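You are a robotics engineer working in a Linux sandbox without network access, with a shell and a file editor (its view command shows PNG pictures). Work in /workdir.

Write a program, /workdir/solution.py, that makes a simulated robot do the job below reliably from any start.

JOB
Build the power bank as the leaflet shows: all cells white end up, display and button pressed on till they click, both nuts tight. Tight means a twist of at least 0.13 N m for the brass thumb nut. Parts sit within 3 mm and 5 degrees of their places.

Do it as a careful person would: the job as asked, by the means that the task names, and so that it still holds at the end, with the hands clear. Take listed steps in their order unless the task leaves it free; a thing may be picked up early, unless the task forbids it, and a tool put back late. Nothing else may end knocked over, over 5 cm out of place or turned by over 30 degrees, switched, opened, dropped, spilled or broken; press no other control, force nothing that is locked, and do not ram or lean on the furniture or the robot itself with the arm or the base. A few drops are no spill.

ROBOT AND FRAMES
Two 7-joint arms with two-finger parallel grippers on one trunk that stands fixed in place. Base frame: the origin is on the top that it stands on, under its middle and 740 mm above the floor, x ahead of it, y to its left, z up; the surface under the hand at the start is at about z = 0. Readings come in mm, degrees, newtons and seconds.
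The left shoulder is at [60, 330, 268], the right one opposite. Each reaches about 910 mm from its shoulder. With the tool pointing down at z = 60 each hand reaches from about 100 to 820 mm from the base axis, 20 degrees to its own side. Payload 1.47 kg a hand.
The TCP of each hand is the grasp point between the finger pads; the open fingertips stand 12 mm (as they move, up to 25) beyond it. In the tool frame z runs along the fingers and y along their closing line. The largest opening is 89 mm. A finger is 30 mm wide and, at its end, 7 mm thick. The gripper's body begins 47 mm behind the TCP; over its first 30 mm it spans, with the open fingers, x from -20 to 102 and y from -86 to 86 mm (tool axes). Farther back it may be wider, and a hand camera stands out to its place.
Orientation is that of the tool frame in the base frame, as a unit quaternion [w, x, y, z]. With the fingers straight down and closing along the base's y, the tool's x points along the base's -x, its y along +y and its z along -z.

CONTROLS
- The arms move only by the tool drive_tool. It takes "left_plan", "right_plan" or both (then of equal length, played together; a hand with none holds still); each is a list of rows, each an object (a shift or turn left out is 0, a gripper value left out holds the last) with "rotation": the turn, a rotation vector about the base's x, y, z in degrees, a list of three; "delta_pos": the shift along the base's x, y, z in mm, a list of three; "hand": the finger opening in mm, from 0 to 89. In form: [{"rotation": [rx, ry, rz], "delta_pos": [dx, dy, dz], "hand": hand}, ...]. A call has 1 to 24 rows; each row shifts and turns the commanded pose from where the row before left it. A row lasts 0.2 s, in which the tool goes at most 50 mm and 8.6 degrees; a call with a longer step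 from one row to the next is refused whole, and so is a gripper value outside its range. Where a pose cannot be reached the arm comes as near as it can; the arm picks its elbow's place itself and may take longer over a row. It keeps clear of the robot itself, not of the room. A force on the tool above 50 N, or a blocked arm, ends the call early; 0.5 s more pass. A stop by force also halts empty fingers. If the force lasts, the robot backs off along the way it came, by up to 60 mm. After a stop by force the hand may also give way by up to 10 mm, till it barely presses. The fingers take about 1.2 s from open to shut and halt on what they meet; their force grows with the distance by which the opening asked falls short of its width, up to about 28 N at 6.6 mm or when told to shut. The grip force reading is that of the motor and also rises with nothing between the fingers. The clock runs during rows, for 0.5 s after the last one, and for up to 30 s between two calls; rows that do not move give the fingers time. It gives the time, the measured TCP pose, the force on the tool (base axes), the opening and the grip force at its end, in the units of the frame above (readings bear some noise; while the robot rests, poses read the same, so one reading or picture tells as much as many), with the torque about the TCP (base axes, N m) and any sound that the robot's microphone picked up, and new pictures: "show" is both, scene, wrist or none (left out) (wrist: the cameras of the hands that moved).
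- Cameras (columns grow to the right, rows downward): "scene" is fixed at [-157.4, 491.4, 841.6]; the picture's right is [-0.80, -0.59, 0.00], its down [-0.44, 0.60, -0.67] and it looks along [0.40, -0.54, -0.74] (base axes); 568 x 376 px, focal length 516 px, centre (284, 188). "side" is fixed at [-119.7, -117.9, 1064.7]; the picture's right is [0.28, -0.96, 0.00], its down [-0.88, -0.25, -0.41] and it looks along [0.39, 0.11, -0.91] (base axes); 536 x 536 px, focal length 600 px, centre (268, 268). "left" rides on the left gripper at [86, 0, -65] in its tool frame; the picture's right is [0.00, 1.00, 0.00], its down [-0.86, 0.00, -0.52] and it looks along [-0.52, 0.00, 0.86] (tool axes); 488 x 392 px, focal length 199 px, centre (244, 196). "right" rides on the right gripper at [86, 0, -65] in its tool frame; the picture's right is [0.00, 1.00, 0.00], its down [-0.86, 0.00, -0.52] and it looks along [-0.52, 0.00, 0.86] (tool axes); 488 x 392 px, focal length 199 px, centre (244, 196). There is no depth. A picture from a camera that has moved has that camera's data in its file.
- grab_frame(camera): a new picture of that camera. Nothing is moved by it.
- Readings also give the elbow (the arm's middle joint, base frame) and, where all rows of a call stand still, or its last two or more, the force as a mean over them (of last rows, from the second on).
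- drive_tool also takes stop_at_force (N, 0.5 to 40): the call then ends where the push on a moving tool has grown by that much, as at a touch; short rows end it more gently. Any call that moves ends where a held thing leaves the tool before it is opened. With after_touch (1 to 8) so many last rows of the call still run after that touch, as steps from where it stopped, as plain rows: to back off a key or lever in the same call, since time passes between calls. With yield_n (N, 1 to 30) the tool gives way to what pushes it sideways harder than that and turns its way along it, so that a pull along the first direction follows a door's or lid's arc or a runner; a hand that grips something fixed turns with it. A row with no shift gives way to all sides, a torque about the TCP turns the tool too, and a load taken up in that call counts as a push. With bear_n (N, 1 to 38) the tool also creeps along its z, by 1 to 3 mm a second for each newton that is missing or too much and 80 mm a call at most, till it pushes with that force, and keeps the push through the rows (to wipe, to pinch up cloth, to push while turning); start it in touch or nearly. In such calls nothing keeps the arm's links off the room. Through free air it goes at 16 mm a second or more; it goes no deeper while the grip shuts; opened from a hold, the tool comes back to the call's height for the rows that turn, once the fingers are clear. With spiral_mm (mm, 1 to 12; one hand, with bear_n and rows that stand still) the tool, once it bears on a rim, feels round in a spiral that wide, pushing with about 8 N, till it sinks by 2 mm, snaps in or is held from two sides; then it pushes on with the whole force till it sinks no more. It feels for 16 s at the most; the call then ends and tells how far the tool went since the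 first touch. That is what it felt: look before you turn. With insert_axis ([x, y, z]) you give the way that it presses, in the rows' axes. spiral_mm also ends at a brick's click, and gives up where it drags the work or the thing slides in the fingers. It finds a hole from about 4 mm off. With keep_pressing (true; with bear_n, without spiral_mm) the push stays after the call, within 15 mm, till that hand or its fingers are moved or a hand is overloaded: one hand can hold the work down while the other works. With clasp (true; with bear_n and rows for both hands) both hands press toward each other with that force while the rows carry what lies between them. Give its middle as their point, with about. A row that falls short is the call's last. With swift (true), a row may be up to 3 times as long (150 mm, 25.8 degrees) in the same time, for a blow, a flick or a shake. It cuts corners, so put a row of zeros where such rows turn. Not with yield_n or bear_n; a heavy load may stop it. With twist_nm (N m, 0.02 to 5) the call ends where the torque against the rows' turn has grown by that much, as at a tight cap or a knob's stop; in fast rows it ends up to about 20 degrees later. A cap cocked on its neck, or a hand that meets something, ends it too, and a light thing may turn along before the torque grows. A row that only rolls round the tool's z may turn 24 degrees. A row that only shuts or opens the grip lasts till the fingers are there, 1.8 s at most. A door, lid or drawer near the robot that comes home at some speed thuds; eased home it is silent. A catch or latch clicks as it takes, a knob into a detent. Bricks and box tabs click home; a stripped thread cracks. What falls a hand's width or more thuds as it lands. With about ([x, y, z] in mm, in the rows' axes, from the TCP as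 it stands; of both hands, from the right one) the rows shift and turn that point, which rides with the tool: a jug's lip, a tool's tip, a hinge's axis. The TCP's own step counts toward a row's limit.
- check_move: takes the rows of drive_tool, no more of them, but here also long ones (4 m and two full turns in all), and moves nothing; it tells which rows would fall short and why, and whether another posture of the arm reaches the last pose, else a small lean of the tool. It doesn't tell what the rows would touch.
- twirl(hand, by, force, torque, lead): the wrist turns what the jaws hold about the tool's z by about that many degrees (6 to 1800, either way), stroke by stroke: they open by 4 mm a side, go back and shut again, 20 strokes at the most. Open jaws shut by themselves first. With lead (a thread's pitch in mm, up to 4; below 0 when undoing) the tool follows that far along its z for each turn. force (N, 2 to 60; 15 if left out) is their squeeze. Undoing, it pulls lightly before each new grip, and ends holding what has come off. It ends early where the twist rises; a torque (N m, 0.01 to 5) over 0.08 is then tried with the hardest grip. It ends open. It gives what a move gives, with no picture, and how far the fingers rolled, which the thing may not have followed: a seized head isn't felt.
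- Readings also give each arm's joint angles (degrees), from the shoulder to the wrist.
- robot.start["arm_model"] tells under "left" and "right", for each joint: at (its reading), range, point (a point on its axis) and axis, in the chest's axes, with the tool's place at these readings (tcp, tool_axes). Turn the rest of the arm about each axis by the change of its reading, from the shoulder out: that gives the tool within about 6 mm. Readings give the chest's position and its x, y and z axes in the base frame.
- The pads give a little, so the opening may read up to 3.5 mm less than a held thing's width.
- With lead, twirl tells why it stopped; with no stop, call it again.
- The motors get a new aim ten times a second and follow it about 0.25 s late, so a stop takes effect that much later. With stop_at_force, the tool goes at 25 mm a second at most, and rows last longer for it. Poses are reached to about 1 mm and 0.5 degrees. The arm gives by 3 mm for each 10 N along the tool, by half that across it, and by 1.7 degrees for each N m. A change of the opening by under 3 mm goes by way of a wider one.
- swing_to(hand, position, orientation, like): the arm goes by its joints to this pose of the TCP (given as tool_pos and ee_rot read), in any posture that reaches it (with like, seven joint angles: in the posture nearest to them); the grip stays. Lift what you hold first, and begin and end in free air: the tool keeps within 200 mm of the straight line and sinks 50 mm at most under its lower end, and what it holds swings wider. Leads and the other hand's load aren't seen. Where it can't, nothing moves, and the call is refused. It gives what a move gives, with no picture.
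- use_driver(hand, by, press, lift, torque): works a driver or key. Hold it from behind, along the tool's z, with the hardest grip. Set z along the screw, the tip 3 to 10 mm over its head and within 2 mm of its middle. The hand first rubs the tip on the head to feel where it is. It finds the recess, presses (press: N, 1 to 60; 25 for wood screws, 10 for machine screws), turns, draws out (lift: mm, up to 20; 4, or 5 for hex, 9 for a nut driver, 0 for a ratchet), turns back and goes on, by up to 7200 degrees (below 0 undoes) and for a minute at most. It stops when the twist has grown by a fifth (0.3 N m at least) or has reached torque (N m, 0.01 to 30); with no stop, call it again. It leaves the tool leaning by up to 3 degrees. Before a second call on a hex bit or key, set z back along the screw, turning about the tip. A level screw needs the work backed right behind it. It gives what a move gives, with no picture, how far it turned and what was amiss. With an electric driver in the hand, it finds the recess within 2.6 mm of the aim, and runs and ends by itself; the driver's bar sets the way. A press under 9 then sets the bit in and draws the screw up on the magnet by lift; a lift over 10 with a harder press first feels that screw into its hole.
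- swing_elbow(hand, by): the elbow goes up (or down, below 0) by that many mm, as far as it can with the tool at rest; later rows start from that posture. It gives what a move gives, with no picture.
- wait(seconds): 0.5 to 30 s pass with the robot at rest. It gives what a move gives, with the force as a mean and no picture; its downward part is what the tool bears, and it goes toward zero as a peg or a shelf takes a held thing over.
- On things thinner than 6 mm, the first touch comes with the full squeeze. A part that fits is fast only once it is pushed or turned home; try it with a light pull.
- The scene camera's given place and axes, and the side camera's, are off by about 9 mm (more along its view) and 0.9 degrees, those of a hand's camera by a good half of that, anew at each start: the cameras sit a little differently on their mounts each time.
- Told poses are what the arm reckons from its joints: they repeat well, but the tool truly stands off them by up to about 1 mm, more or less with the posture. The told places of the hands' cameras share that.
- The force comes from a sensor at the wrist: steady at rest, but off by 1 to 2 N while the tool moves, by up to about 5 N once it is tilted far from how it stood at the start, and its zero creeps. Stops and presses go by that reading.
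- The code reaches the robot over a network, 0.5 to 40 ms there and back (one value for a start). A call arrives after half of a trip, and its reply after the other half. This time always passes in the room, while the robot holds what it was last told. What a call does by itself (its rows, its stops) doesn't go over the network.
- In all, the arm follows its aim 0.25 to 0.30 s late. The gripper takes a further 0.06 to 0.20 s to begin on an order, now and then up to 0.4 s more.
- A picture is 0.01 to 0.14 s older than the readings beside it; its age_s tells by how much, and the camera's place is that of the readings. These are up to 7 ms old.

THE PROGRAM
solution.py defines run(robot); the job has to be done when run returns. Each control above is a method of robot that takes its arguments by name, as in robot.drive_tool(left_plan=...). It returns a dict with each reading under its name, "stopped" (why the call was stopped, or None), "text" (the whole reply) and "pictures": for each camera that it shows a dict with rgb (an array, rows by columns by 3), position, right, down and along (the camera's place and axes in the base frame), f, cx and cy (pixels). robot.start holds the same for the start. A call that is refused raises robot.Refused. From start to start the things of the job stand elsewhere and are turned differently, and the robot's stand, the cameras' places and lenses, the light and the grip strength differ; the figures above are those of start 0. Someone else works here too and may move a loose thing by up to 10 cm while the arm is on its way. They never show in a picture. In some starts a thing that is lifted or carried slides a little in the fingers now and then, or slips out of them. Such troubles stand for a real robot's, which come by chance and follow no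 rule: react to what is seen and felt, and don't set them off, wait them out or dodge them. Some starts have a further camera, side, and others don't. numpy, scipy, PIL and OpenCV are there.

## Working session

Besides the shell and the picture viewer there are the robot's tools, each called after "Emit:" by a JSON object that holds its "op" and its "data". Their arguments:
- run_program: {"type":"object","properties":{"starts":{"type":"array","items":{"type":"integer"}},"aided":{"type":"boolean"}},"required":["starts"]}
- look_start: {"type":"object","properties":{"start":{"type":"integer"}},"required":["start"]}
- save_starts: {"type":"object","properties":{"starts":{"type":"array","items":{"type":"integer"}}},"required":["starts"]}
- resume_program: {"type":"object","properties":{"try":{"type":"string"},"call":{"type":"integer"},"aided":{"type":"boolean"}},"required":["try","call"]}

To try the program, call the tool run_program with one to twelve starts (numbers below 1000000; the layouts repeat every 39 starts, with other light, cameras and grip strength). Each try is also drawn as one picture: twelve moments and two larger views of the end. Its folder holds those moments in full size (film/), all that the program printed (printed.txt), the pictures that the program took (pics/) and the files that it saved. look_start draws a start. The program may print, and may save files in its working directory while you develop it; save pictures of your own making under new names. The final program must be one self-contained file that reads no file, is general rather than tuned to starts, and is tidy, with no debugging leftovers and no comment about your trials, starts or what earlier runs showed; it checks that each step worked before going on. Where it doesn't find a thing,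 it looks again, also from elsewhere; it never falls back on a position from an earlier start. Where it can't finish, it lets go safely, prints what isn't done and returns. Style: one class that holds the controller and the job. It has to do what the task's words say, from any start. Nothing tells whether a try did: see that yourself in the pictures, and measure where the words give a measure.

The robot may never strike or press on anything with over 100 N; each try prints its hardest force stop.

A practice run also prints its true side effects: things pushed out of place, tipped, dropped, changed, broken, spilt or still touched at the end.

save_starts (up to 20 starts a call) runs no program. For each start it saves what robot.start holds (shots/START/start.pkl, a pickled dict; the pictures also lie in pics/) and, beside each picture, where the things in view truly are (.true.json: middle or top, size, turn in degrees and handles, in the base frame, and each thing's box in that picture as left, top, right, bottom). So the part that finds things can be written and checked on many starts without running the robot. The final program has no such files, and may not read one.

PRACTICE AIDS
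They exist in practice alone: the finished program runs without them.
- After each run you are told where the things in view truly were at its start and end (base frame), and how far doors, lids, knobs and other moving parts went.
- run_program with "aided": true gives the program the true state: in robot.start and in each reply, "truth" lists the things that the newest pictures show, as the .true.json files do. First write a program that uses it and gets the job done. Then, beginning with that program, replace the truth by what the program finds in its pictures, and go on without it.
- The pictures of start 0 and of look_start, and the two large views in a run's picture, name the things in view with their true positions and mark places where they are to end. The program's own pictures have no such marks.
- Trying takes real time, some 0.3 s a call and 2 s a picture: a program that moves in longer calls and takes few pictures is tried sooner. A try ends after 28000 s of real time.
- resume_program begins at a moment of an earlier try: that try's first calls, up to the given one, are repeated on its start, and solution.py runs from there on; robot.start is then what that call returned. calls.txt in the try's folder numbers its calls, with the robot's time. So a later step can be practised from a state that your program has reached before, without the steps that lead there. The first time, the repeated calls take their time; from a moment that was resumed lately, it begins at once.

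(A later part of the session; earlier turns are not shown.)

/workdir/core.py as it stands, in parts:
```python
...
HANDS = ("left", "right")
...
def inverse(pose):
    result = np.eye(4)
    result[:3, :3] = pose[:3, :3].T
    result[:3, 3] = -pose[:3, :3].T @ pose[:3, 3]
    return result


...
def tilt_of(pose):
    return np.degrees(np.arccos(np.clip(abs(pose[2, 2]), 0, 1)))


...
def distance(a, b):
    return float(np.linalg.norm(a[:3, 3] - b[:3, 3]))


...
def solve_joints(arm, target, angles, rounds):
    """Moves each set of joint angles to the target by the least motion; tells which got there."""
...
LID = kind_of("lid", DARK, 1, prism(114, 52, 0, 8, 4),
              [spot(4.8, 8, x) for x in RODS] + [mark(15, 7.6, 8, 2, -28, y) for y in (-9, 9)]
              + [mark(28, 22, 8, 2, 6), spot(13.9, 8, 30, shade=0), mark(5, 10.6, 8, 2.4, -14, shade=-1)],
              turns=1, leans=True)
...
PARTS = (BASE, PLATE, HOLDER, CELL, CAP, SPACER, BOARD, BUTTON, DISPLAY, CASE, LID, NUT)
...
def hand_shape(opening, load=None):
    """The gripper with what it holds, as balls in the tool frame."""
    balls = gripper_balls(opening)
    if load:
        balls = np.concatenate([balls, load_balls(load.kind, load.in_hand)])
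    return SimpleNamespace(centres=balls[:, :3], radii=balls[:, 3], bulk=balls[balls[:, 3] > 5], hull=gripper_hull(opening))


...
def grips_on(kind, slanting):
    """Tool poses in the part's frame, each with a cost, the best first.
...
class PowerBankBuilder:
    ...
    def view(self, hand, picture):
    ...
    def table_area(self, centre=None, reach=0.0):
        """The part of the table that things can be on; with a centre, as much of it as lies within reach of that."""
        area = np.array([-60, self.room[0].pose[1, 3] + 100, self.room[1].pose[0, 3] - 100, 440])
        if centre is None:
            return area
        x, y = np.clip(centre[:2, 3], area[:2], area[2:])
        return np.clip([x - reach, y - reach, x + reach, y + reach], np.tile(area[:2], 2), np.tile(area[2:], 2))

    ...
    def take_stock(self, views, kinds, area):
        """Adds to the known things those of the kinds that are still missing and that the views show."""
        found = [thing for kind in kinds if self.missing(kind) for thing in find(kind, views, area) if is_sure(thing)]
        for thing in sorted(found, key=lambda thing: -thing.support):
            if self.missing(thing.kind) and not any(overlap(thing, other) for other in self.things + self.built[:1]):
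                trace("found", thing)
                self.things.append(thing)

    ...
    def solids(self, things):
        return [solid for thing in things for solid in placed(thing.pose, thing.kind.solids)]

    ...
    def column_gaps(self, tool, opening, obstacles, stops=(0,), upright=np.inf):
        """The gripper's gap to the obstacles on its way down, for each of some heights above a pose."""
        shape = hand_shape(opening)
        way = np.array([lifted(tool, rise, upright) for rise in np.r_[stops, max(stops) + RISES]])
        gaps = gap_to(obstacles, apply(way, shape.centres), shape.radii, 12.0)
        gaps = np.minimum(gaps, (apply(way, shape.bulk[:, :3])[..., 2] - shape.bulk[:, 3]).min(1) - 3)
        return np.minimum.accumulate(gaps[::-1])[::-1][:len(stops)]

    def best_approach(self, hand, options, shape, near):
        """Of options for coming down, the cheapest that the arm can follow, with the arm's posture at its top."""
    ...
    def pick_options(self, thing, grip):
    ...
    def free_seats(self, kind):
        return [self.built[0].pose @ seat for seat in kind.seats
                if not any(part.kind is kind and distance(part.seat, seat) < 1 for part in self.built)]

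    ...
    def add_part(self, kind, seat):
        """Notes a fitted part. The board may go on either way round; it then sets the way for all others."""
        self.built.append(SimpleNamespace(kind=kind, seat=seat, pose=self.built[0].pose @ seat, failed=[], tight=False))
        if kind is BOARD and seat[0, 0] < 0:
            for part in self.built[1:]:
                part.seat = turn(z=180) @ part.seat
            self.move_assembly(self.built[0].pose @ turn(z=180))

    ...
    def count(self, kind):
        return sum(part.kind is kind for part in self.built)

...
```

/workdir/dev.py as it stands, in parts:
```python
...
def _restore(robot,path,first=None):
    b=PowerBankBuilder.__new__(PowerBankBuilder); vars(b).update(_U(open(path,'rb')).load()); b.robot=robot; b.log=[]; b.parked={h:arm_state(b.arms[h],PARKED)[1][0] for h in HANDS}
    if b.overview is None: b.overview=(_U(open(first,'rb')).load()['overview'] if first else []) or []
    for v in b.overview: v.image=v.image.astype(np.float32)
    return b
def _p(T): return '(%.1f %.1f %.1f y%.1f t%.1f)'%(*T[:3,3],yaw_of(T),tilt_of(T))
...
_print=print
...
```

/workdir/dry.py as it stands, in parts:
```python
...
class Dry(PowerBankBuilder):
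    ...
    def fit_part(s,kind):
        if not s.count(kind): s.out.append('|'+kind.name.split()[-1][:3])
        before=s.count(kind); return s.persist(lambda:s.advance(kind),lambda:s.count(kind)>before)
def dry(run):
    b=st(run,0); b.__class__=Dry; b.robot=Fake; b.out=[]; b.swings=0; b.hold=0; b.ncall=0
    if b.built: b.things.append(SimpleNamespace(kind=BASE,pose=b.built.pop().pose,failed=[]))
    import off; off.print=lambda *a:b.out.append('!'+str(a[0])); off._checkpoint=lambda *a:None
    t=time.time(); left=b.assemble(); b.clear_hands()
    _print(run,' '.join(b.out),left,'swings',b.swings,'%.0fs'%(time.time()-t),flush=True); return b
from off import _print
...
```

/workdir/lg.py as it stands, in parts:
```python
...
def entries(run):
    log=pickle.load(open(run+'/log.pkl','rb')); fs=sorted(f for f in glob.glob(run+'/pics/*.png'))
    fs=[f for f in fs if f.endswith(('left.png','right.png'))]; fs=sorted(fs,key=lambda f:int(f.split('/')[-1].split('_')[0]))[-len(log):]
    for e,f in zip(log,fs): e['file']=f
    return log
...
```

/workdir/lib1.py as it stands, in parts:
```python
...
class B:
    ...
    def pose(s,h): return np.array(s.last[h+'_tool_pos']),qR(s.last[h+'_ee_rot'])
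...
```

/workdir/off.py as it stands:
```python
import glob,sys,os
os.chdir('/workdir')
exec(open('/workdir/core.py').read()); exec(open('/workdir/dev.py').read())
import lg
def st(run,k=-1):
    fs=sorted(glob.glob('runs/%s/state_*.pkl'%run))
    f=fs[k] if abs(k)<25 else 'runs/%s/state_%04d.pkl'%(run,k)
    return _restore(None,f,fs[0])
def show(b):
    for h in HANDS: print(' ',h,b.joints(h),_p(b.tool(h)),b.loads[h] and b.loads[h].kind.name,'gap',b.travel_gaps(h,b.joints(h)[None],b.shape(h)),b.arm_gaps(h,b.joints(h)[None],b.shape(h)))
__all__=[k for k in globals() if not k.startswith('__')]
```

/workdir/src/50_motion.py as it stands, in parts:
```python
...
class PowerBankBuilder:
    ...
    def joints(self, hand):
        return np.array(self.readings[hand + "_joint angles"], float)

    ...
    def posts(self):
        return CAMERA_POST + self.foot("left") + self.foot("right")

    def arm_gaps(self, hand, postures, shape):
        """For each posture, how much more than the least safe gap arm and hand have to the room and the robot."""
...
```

```bash
cd /workdir && export OMP_NUM_THREADS=1 && python3 - <<'E'
s=open('off.py').read()
s=s.replace("    return _restore(None,f,fs[0])\n","""    b=_restore(None,f,fs[0])
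    if not b.overview: b.overview=[lg.view(globals(),dict(e,mount=b.mounts[e['cam']]),b.posts()) for e in lg.entries('runs/'+run) if e['tag']=='']
    return b
""")
open('off.py','w').write(s)
E
(python3 dry.py 037_start9 037_start11 037_start35 037_start21 > d1.txt 2>&1 &) ; python3 dry.py 037_start19 037_start18 038_start20 > d2.txt 2>&1; sleep 30; cat d1.txt d2.txt | cut -c1-600
```

```text
037_start9 |bas |pla l5 |hol >holder:l9/20(210,-383) l1 |cel l1 l1 l2 r4 r5 r5 r5 >cell:r13/25(126,261) r4 |cap l6 |spa l3 >spacer:l6/20(288,-412) l3 |boa l2 |but r3 |dis r2 |cas l5 |lid l2 |nut r3 r8 [] swings 78 50s
037_start11 |bas |pla l6 |hol r3 |cel r1 r1 r3 r3 r5 r5 r5 SEARCH !Trouble: no cell is found. SEARCH !Trouble: no cell is found. SEARCH !Trouble: no cell is found. SEARCH !Trouble: no cell is found. SEARCH !Trouble: no cell is found. SEARCH !Trouble: no cell is found. SEARCH !Trouble: no cell is found. SEARCH !Trouble: no cell is found. SEARCH !Trouble: no cell is found. SEARCH !Trouble: no cell is found. ['cell', 'cell cap', 'spacer', 'control board', 'button', 'display', 'case', 'lid', 'thumb nut'] swings 26 14s
037_start35 |bas |pla l5 |hol l2 |cel l1 l2 l3 l3 l4 r6 r5 SEARCH !Trouble: no cell is found. SEARCH !Trouble: no cell is found. SEARCH !Trouble: no cell is found. SEARCH !Trouble: no cell is found. SEARCH !Trouble: no cell is found. SEARCH !Trouble: no cell is found. SEARCH !Trouble: no cell is found. SEARCH !Trouble: no cell is found. SEARCH !Trouble: no cell is found. SEARCH !Trouble: no cell is found. ['cell', 'cell cap', 'spacer', 'control board', 'button', 'display', 'case', 'lid', 'thumb nut'] swings 29 11s
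037_start21 |bas >base:r8(258,-363) |pla r7 |hol r7 |cel r2 l2 l2 l3 l5 l5 r9(290,-454) >cell:r12/35(91,-450) r6 |cap >cap:r12/35(8,-460) r3 |spa r4 >spacer:r11/35(138,-468) r4 |boa l2 |but r6 |dis r4 |cas r2 |lid !Trouble: no lid is within reach. !Trouble: no lid is within reach. !Trouble: no lid is within reach. !Trouble: no lid is within reach. !Trouble: no lid is within reach. !Trouble: no lid is within reach. !Trouble: no lid is within reach. !Trouble: no lid is within reach. !Trouble: no lid is within reach. !Trouble: no lid is within reach. ['lid', 'thumb nut'] swings 89 112s
037_start19 |bas |pla >nut:l15(237,-287) >spacer:l15(280,-294) >cap:r17(306,-568) >holder:r19/35(133,-486) !Trouble: no contact plate is within reach. !Trouble: no contact plate is within reach. !Trouble: no contact plate is within reach. !Trouble: no contact plate is within reach. !Trouble: no contact plate is within reach. !Trouble: no contact plate is within reach. ['contact plate', 'cell holder', 'cell', 'cell cap', 'spacer', 'control board', 'button', 'display', 'case', 'lid', 'thumb nut'] swings 23 47s
037_start18 |bas >base:r3(284,-480) |pla r7 |hol r4 |cel r2 l2 l4 l6 l6 r6 >cell:l11/35(139,-252) l5 >cell:r13/35(145,-400) r5 |cap r3 |spa r5 SEARCH !Trouble: no spacer is found. SEARCH !Trouble: no spacer is found. SEARCH !Trouble: no spacer is found. SEARCH !Trouble: no spacer is found. SEARCH !Trouble: no spacer is found. SEARCH !Trouble: no spacer is found. SEARCH !Trouble: no spacer is found. SEARCH !Trouble: no spacer is found. SEARCH !Trouble: no spacer is found. SEARCH !Trouble: no spacer is found. ['spacer', 'control board', 'button', 'display', 'case', 'lid', 'thumb nut'] swings 63 
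038_start20 |bas |pla l7 |hol l3 |cel l2 l2 r3 r3 r5 r6 >cell:r9/20(261,349) l5 >cell:l11/35(182,324) l4 |cap l3 |spa l3 >spacer:l12/25(108,-245) l3 |boa l2 |but l3 |dis r5 |cas r3 |lid l4 |nut l3 l4 [] swings 76 140s
```

```bash
cd /workdir && export OMP_NUM_THREADS=1 && python3 - <<'E'
s=open('dry.py').read()
s=s.replace("        before=s.count(kind); return s.persist","        if not any(t.kind is kind for t in s.things): s.out.append('MISSING'); s.add_part(kind,inverse(s.built[0].pose)@s.free_seats(kind)[0]); return True\n        before=s.count(kind); return s.persist")
s=s.replace("    import off; off.print","    b.take_stock(b.overview,PARTS,b.table_area())\n    import off; off.print")
s=s.replace("    _print(run,' '.join(b.out),","    out=[o for k,o in enumerate(b.out) if not(o[0]=='!' and o in b.out[:k][-2:])]\n    _print(run,' '.join(out),")
open('dry.py','w').write(s)
E
cat > why.py <<'E'
from off import *
from off import _print
def why(b,name,near=None,slant=True,n=8):
    ts=[t for t in b.things if t.kind.name.endswith(name)]
    t=min(ts,key=lambda t:np.linalg.norm(t.pose[:2,3]-near)) if near else ts[0]
    _print(t.kind.name,_p(t.pose),'room',[ (s.pose[:3,3].round()) for s in b.room[:3]],'near',[(o.kind.name,round(distance(o.pose,t.pose))) for o in b.things+b.built if 0<distance(o.pose,t.pose)<130])
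    for extra,grip in grips_on(t.kind,slant)[:n]:
        picks=b.pick_options(t,grip); s='  grip %.1f x %.0f slant %.0f picks %d'%(extra,grip[0,3],tilt_of(grip),len(picks))
        if picks: s+=' min %.1f'%min(p.cost for p in picks)
        for h in HANDS:
            sh=hand_shape(t.kind.hold+9); c,o,p=b.best_approach(h,picks,sh,b.joints(h)); s+=' | %s %.1f'%(h,c)
            if p is not None: s+=' (opt %.1f gap %.0f) %s'%(o.cost,b.arm_gaps(h,solve_joints(b.arms[h],o.way[-1],p,6)[0],sh)[0],p.round())
        _print(s)
    return t
if __name__=='__main__':
    b=st('037_start21',-1); t=why(b,'lid',n=14)
    for extra,grip in grips_on(LID,False)[:4]:
        tool=t.pose@grip
        _print([ (o.kind.name,b.column_gaps(tool,57,b.solids([o]),upright=3)[0].round(1)) for o in b.things+b.built if b.column_gaps(tool,57,b.solids([o]),upright=3)[0]<10],[b.column_gaps(tool,57,[r],upright=3)[0].round(1) for r in b.room])
E
python3 why.py
```

```text
lid (437.3 -180.2 5.4 y-85.6 t12.1) room [array([   0., -992., 1000.]), array([ 790.,    0., 1000.]), array([ 648., -400.,   83.])] near []
  grip 0.0 x 0 slant 0 picks 0 | left inf | right inf
  grip 0.0 x 0 slant 0 picks 0 | left inf | right inf
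  grip 1.6 x 14 slant 0 picks 0 | left inf | right inf
  grip 1.6 x 14 slant 0 picks 0 | left inf | right inf
  grip 1.6 x -14 slant 0 picks 0 | left inf | right inf
  grip 1.6 x -14 slant 0 picks 0 | left inf | right inf
  grip 3.0 x 27 slant 0 picks 0 | left inf | right inf
  grip 3.0 x 27 slant 0 picks 0 | left inf | right inf
  grip 3.0 x -27 slant 0 picks 0 | left inf | right inf
  grip 3.0 x -27 slant 0 picks 0 | left inf | right inf
  grip 4.2 x 38 slant 0 picks 0 | left inf | right inf
  grip 4.2 x 38 slant 0 picks 0 | left inf | right inf
  grip 4.2 x -38 slant 0 picks 0 | left inf | right inf
  grip 4.2 x -38 slant 0 picks 0 | left inf | right inf
[('lid', np.float64(2.0))] [np.float64(12.0), np.float64(12.0), np.float64(-6.2), np.float64(-19.0)]
[('lid', np.float64(2.0))] [np.float64(12.0), np.float64(12.0), np.float64(-6.2), np.float64(-19.0)]
[('lid', np.float64(2.0))] [np.float64(12.0), np.float64(12.0), np.float64(-12.9), np.float64(-5.8)]
[('lid', np.float64(2.0))] [np.float64(12.0), np.float64(12.0), np.float64(-12.9), np.float64(-5.8)]
```

```bash
cd /workdir && for s in 0 1 4 18 35; do echo "== $s"; grep -v -e '^  assembly' -e '^==' -e 'STOP' -e '^  found' -e 'REFUSED' runs/037_start$s/trace.txt | grep -B4 -A3 -e 'left the tool' -e 'fell short' -e 'in the way' -e 'power bank is not' | sed -e 's/; the commanded pose is now the measured one//' -e 's/\[[-0-9. ]*|[-0-9. ]*\] now//' | cut -c1-125; done | head -120; grep -h -e '^  tight' -e '^  nut' runs/037*/trace.txt | tr -d '\n'
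```

```text
== 0
--- button 597 914.4 cpu 119
  plan button left 10.57 20.2 35.0 [170. -60.]
  refit button (119.8 -250.2 0.2 y0.5 t0.0) [-0.90 -0.12 0.06|0.00 0.00 0.00] 0.63/53
  refit button (119.9 -250.2 0.4 y0.5 t0.0) [0.07 0.02 0.18|0.00 0.00 0.00] 0.58/106
!! Trouble: the hand fell short of its aim.
  plan button left 8.73 20.2 35.0 [170. -60.]
  refit button (120.4 -250.6 0.4 y0.5 t0.0) [0.47 -0.36 0.06|0.00 0.00 0.00] 0.58/53
  refit button (120.5 -250.3 0.6 y0.5 t0.0) [0.12 0.21 0.22|0.00 0.00 0.00] 0.47/103
--
  extra 878 {'fingers rolled': 910.0, 'strokes': 6}
  extra 879 {'fingers rolled': 362.0, 'strokes': 5}
  tight 99.36
  seated nut (227.8 35.5 100.3 y155.5 t0.1) [0.17 -0.25 0.31|0.12 0.00 0.00] 0.69/66
!! Trouble: the power bank is not where it was.
  nut 100.15
  nut 100.14
  extra 947 {'fingers rolled': 1.0, 'strokes': 2}
== 1
  plan cell right 4.71 27.2 0.0 None
  refit cell (255.1 167.5 0.0 y-1.7 t0.0) [0.65 -0.36 0.01|0.00 0.00 -0.00] 0.61/56
  refit cell (255.0 167.6 0.0 y-1.7 t0.0) [-0.02 0.10 0.01|0.00 0.00 -0.00] 0.64/126
  grip -1.12 18.2 [-0.3  0.1  0.6]
!! Trouble: stopped in row 2 (right hand): the held thing left the tool.
  search cell [ 95.5   7.3 415.5 327.3]
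  plan cell right 4.63 27.2 0.0 None
  refit cell (254.2 168.3 -0.0 y-0.0 t0.0) [-0.33 0.14 0.04|0.00 0.00 -0.00] 0.66/56
== 4
  plan thumb nut left 2.28 27 0.0 None
  refit nut (353.1 -68.4 -0.1 y-0.6 t0.0) [-0.63 -0.82 -0.02|0.00 0.00 0.00] 0.74/58
  refit nut (353.0 -68.1 -0.1 y-0.6 t0.0) [-0.04 0.24 0.04|0.00 0.00 0.00] 0.70/125
  grip -1.62 18.1 [0.  0.2 0.6]
!! Trouble: stopped in row 5 (left hand): the held thing left the tool.
  search thumb nut [ 192.2 -228.2  512.2   91.8]
  OFF 715 [105.  -4. -36.  40.   7.  68. 151.] [ 82.  -3. -16.  40.  11.  68. 150.]
  plan thumb nut right 1.85 27 0.0 None
== 18
  plan base right 3.44 61 0.0 [170. -30.]
  refit base (284.4 -481.2 0.0 y32.7 t0.0) [-0.10 -0.26 0.06|0.00 0.00 0.03] 0.61/369
  refit base (284.2 -481.3 0.0 y32.7 t0.0) [-0.14 0.02 0.02|0.00 0.00 -0.01] 0.60/761
  grip -0.78 51.9 [-0.2  0.2  0.8]
!! Trouble: stopped in row 2 (right hand): the held thing left the tool.
  search base [ 138.4 -632.6  458.4 -312.6]
  base 13.91
  plan base right 5.18 61 0.0 [170. -30.]
--
--- contact plate 184 361.4 cpu 87
  plan contact plate right 6.8 54 0.0 None
  refit plate (219.7 -635.2 -1.5 y96.9 t0.5) [1.11 -0.09 -1.74|0.96 -0.54 0.23] 0.75/266
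  refit plate (219.9 -636.2 -0.1 y96.9 t0.2) [-1.03 -0.12 1.43|-0.54 0.01 -0.04] 0.73/557
!! Trouble: something is in the way of the fingers.
  plan contact plate right 6.52 54 0.0 None
  refit plate (219.4 -634.9 -0.6 y96.9 t0.7) [1.34 0.32 -0.49|0.33 0.86 0.00] 0.71/258
  refit plate (219.8 -636.0 0.1 y96.9 t0.2) [-1.09 -0.26 0.70|-0.23 -0.86 0.02] 0.70/548
!! Trouble: something is in the way of the fingers.
  plan contact plate right 6.72 54 0.0 None
  refit plate (219.4 -635.9 -0.4 y97.1 t0.7) [0.16 0.38 -0.53|0.58 -0.17 0.13] 0.73/273
  refit plate (219.7 -636.4 0.2 y96.9 t0.2) [-0.53 -0.18 0.65|-0.59 0.15 -0.13] 0.71/564
--
  lower 5.0 10.91 [-0.3  0.   1.6]
  eased 10.81 [-0.2 -0.3  5.4]
  lower 5.0 10.91 [-0.1  0.   1. ]
  eased 10.81 [0.5 0.4 6.7]
!! Trouble: the hand fell short of its aim.
  load  [0.43 0.02 -35.28|-0.07 0.01 -0.07] 0.72/335
  load  [0.43 0.01 -35.29|-0.05 0.00 -0.05] 0.72/335
(0.3 -0.3)(0.2 -0.1)  lower 103.0 106.74 [-0.3  0.4  0.3]
--
  plan cell right 4.59 27.2 0.0 None
  refit cell (380.1 -160.1 -0.1 y-150.0 t0.0) [0.21 0.21 -0.01|0.00 0.00 -0.00] 0.53/75
  refit cell (379.9 -160.0 -0.1 y-150.0 t0.0) [0.06 -0.15 -0.00|0.00 0.00 -0.00] 0.54/168
  grip 0.34 18.1 [0.2 0.4 0.7]
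!! Trouble: stopped in row 5 (right hand): the held thing left the tool.
  search cell [ 219.6 -320.3  539.6   -0.3]
  plan cell right 4.62 27.2 0.0 None
  refit cell (379.0 -160.6 -0.0 y-0.0 t0.0) [-0.05 -0.19 0.00|0.00 0.00 0.00] 0.44/75
--
  plan lid right 5.59 61 0.0 None
  refit lid (440.1 -316.8 4.5 y-107.3 t9.8) [-0.54 -0.21 -1.09|-1.01 0.64 -0.12] 0.72/254
  refit lid (439.9 -317.3 5.3 y-107.4 t10.9) [0.50 0.09 0.82|1.14 -0.57 0.05] 0.77/542
  grip 0.48 51.9 [0.9 0.2 0.8]
!! Trouble: stopped in row 3 (right hand): the held thing left the tool.
  search lid [ 276.1 -475.3  596.1 -155.3]
  plan lid right 3.97 61 0.0 None
  refit lid (442.2 -315.6 4.1 y-105.8 t10.3) [-0.73 -0.01 -0.89|-0.39 0.67 -0.19] 0.74/253
== 35
--- contact plate 90 187.4 cpu 69
  plan contact plate left 4.88 54 0.0 None
  refit plate (296.4 -187.7 2.7 y75.6 t4.3) [2.56 1.33 -1.29|1.11 -0.44 0.17] 0.75/261
  refit plate (296.7 -187.9 3.2 y75.7 t4.4) [-0.21 -0.33 0.47|-0.73 0.26 0.03] 0.70/549
!! Trouble: something is in the way of the fingers.
  plan contact plate left 4.89 54 0.0 None
  refit plate (296.3 -188.0 2.8 y75.7 t3.9) [-0.17 0.34 -0.35|0.46 -0.61 0.00] 0.74/269
  refit plate (296.0 -189.1 3.4 y75.6 t3.8) [-1.14 0.03 0.43|-0.06 -0.13 -0.01] 0.70/560
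!! Trouble: something is in the way of the fingers.
  plan contact plate left 4.96 54 0.0 None
  refit plate (296.5 -187.2 2.7 y75.5 t4.6) [1.99 -0.01 -0.51|-0.29 0.93 -0.13] 0.72/252
  refit plate (296.5 -187.4 2.9 y75.7 t4.8) [-0.24 -0.09 0.20|0.05 0.15 0.13] 0.72/538
  tight 98.49  tight 99.36  nut 100.15  nut 100.14  tight 101.04  tight 98.28  tight 100.26  nut 100.05  nut 100.3  tight 98.61  tight 98.59  nut 100.07  tight 99.87  nut 99.98  tight 99.3  tight 97.17  nut 99.86  nut 100.22  tight 100.59  tight 99.18  nut 100.04  nut 99.96  tight 97.7  tight 100.07  nut 100.58  tight 100.08  nut 100.72  tight 99.37  tight 98.62  nut 99.93  tight 99.63  nut 99.93
```

```bash
cd /workdir && awk '/^--- contact plate/{f=1} /^--- cell 3/{f=0} f' runs/037_start18/trace.txt | grep -v -e '^  assembly' -e '^==' -e 'refit' | sed -e 's/\[[-0-9. ]*|[-0-9. ]*\] now//' | cut -c1-125 | head -44;  awk '/^--- contact plate/{f=1} /^--- cell h/{f=0} f' runs/037_start35/trace.txt | grep -e grip -e lower; python3 - <<'E'
from off import *
from off import _print
T=[]
for run in('037_start18','037_start35'):
    vs=[e for e in lg.entries('runs/'+run) if e['tag']=='plate'][:6]
    for e in vs[1::2]:
        im=cv2.imread(e['file'])[110:350,124:364]; T.append(cv2.resize(im,None,fx=1.6,fy=1.6))
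cv2.imwrite('v/x.png',np.vstack([np.hstack(T[:3]),np.hstack(T[3:])]))
E
```

```text
--- contact plate 184 361.4 cpu 87
  plan contact plate right 6.8 54 0.0 None
!! Trouble: something is in the way of the fingers.
  plan contact plate right 6.52 54 0.0 None
!! Trouble: something is in the way of the fingers.
  plan contact plate right 6.72 54 0.0 None
  grip -0.37 44.8 [1.3 0.4 3.3]
  load  [-12.94 0.06 -24.95|0.12 0.06 -0.09] 0.80/270
  load  [-13.00 0.06 -24.87|0.16 0.03 -0.12] 0.82/270
(-0.0 0.1)  lower 103.0 102.85 [-0.1  0.5  0.4]
  lower 12.0 10.55 [-0.3  0.   1.1]
  seated plate (170.1 -30.3 2.3 y-89.6 t0.2) [0.18 0.16 -0.68|0.03 -0.22 0.10] 0.80/258
--- cell holder 242 446.0 cpu 91
  plan cell holder right 4.04 54 0.0 None
  grip 0.26 44.8 [-0.3 -0.3  1. ]
  load  [0.77 -0.02 -32.54|-0.13 -0.17 -0.02] 0.76/335
  load  [0.79 -0.04 -32.55|-0.14 -0.18 -0.02] 0.76/335
(0.9 0.4)(-0.5 0.0)(-0.4 -0.1)  lower 103.0 104.41 [-0.4 -0.2  0.5]
  eased 98.41 [-0.3 -1.5  2.8]
  lower 103.0 98.41 [-0.3 -1.5  2.8]
  lower 5.0 98.31 [-0.3 -0.2  0.8]
  eased 92.51 [-0.5  0.   0.3]
  lower 5.0 10.91 [-0.3  0.   1.6]
  eased 10.81 [-0.2 -0.3  5.4]
  lower 5.0 10.91 [-0.1  0.   1. ]
  eased 10.81 [0.5 0.4 6.7]
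!! Trouble: the hand fell short of its aim.
  load  [0.43 0.02 -35.28|-0.07 0.01 -0.07] 0.72/335
  load  [0.43 0.01 -35.29|-0.05 0.00 -0.05] 0.72/335
(0.3 -0.3)(0.2 -0.1)  lower 103.0 106.74 [-0.3  0.4  0.3]
  eased 100.14 [-0.1  0.   0.2]
  lower 103.0 100.14 [-0.1  0.   0.2]
  lower 5.0 95.14 [-0.4 -0.5  0.4]
  eased 90.74 [-0.5  0.1  0.4]
  lower 5.0 8.14 [-0.1  0.1  1.1]
  seated holder (170.0 -30.3 9.2 y-89.7 t0.3) [-0.52 0.14 1.15|-0.03 0.30 0.05] 0.62/300
  grip -3.31 44.9 [-0.6  0.4  2.7]
(0.1 -0.5)(-0.3 -0.0)  lower 103.0 102.8 [-0.1  0.4 -0.6]
  lower 15.0 16.3 [-0.2  0.1 -0.2]
```

View /workdir/v/x.png

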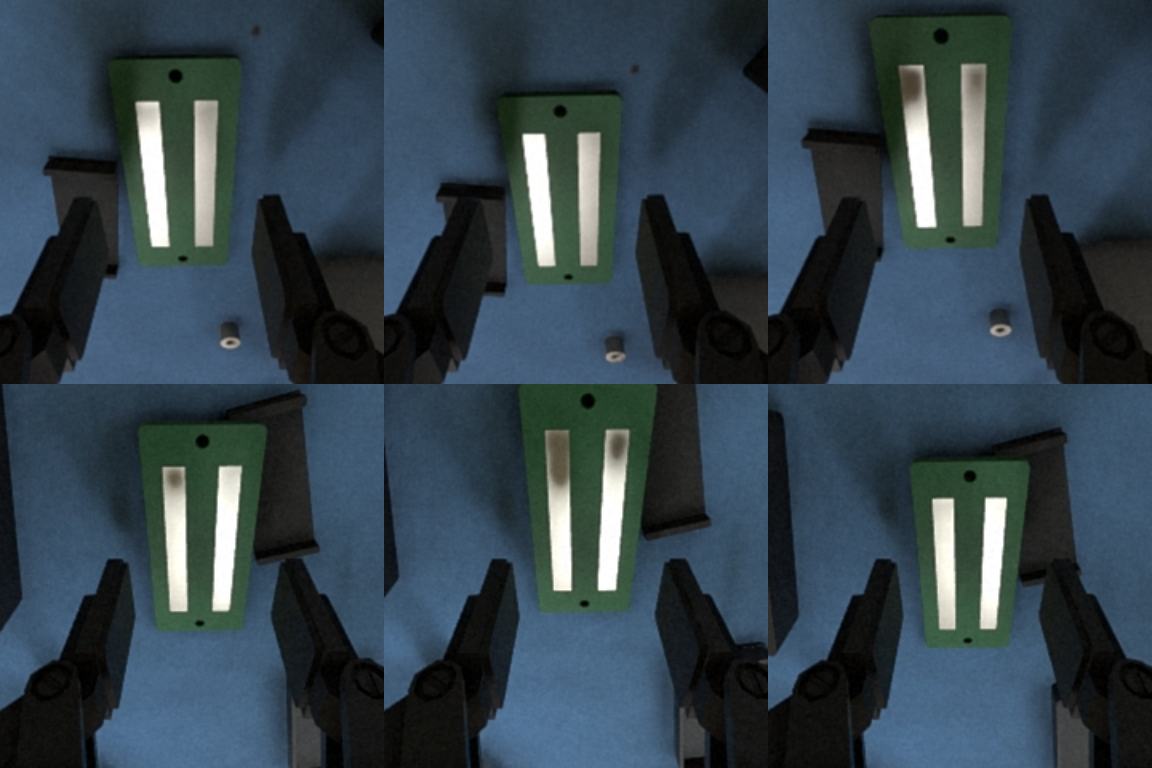

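```bash
cd /workdir; wc -l src/*.py; cat build.sh; cat src/00*.py src/10*.py
```

```text
  115 src/10_geometry.py
  139 src/20_robot.py
  155 src/30_edges.py
  157 src/35_parts.py
  230 src/40_finding.py
  293 src/50_motion.py
  193 src/60_seeing.py
  516 src/70_handling.py
 1798 total
#!/bin/bash
cd /workdir; cat src/*.py > core.py
if [ -n "$1" ]; then cat core.py dev.py "$@" > solution.py; else cp core.py solution.py; fi
python3 -m py_compile solution.py && wc -l solution.py; date
import cv2
import numpy as np
from scipy.spatial.transform import Rotation
from types import SimpleNamespace

# ----------------------------------------------------------------------------------------------
# Poses (4 x 4, mm and degrees) and solids
# ----------------------------------------------------------------------------------------------

HANDS = ("left", "right")
DOWN = np.diag([-1.0, 1.0, -1.0, 1.0])


def shift(x=0.0, y=0.0, z=0.0):
    pose = np.eye(4)
    pose[:3, 3] = x, y, z
    return pose


def turn(x=0.0, y=0.0, z=0.0):
    pose = np.eye(4)
    pose[:3, :3] = Rotation.from_rotvec([x, y, z], degrees=True).as_matrix()
    return pose


def inverse(pose):
    result = np.eye(4)
    result[:3, :3] = pose[:3, :3].T
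    result[:3, 3] = -pose[:3, :3].T @ pose[:3, 3]
    return result


def apply(pose, points):
    """Points (n, 3) moved by one pose, or by each of a stack of poses."""
    return np.asarray(points) @ np.swapaxes(pose[..., :3, :3], -1, -2) + pose[..., None, :3, 3]


def step_between(start, end):
    """Shift and rotation vector from one pose to another, in the axes that both are given in."""
    rotation = Rotation.from_matrix(end[:3, :3] @ start[:3, :3].T).as_rotvec(degrees=True)
    return end[:3, 3] - start[:3, 3], rotation


def stepped(pose, delta, rotation):
    result = turn(*rotation) @ pose
    result[:3, 3] = pose[:3, 3] + delta
    return result


def poses_between(start, end, mm, degrees):
    delta, rotation = step_between(start, end)
    count = max(1, int(np.ceil(max(np.linalg.norm(delta) / mm, np.linalg.norm(rotation) / degrees))))
    return [stepped(start, delta * k / count, rotation * k / count) for k in range(1, count + 1)]


def yaw_of(pose):
    return np.degrees(np.arctan2(pose[1, 0], pose[0, 0]))


def tilt_of(pose):
    return np.degrees(np.arccos(np.clip(abs(pose[2, 2]), 0, 1)))


def level(pose, z=None):
    """The upright pose at the same place and with the same yaw."""
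    return shift(pose[0, 3], pose[1, 3], pose[2, 3] if z is None else z) @ turn(z=yaw_of(pose))


def distance(a, b):
    return float(np.linalg.norm(a[:3, 3] - b[:3, 3]))


def prism(length, width, bottom, top, radius=0.0, x=0.0, y=0.0):
    """An upright block with rounded corners; a cylinder if the radius is half its width."""
    return SimpleNamespace(pose=shift(x, y, (bottom + top) / 2), radius=radius,
                           half=np.array([length, width, top - bottom]) / 2)


def cylinder(diameter, bottom, top, x=0.0, y=0.0):
    return prism(diameter, diameter, bottom, top, diameter / 2, x, y)


def placed(pose, solids):
    return [SimpleNamespace(pose=pose @ s.pose, radius=s.radius, half=s.half) for s in solids]


def depth_outside(solid, points):
    """Signed distance of points from a solid."""
    local = np.abs((points - solid.pose[:3, 3]) @ solid.pose[:3, :3]) - solid.half
    x, y, z = local[..., 0] + solid.radius, local[..., 1] + solid.radius, local[..., 2]
    flat = np.hypot(np.maximum(x, 0), np.maximum(y, 0)) + np.minimum(np.maximum(x, y), 0) - solid.radius
    return np.hypot(np.maximum(flat, 0), np.maximum(z, 0)) + np.minimum(np.maximum(flat, z), 0)


def gap_to(solids, centres, radii, limit=40.0):
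    """Smallest gap, up to limit, between the solids and each set of balls (..., n, 3)."""
    gap = np.full(centres.shape[:-2], limit)
    low, high = centres.reshape(-1, 3).min(0), centres.reshape(-1, 3).max(0)
    for solid in solids:
        reach = np.abs(solid.pose[:3, :3]) @ solid.half + limit + np.max(radii)
        if (solid.pose[:3, 3] + reach > low).all() and (solid.pose[:3, 3] - reach < high).all():
            gap = np.minimum(gap, (depth_outside(solid, centres) - radii).min(-1))
    return gap


def gap_between(centres, radii, others, other_radii):
    """Smallest gap between two sets of balls."""
    apart = np.linalg.norm(centres[..., :, None, :] - others[..., None, :, :], axis=-1)
    return (apart - radii[:, None] - other_radii).min((-1, -2))


def grid(*axes):
    return np.stack(np.meshgrid(*axes, indexing="ij"), -1).reshape(-1, len(axes)).astype(float)

cat: 'src/00*.py': No such file or directory
```

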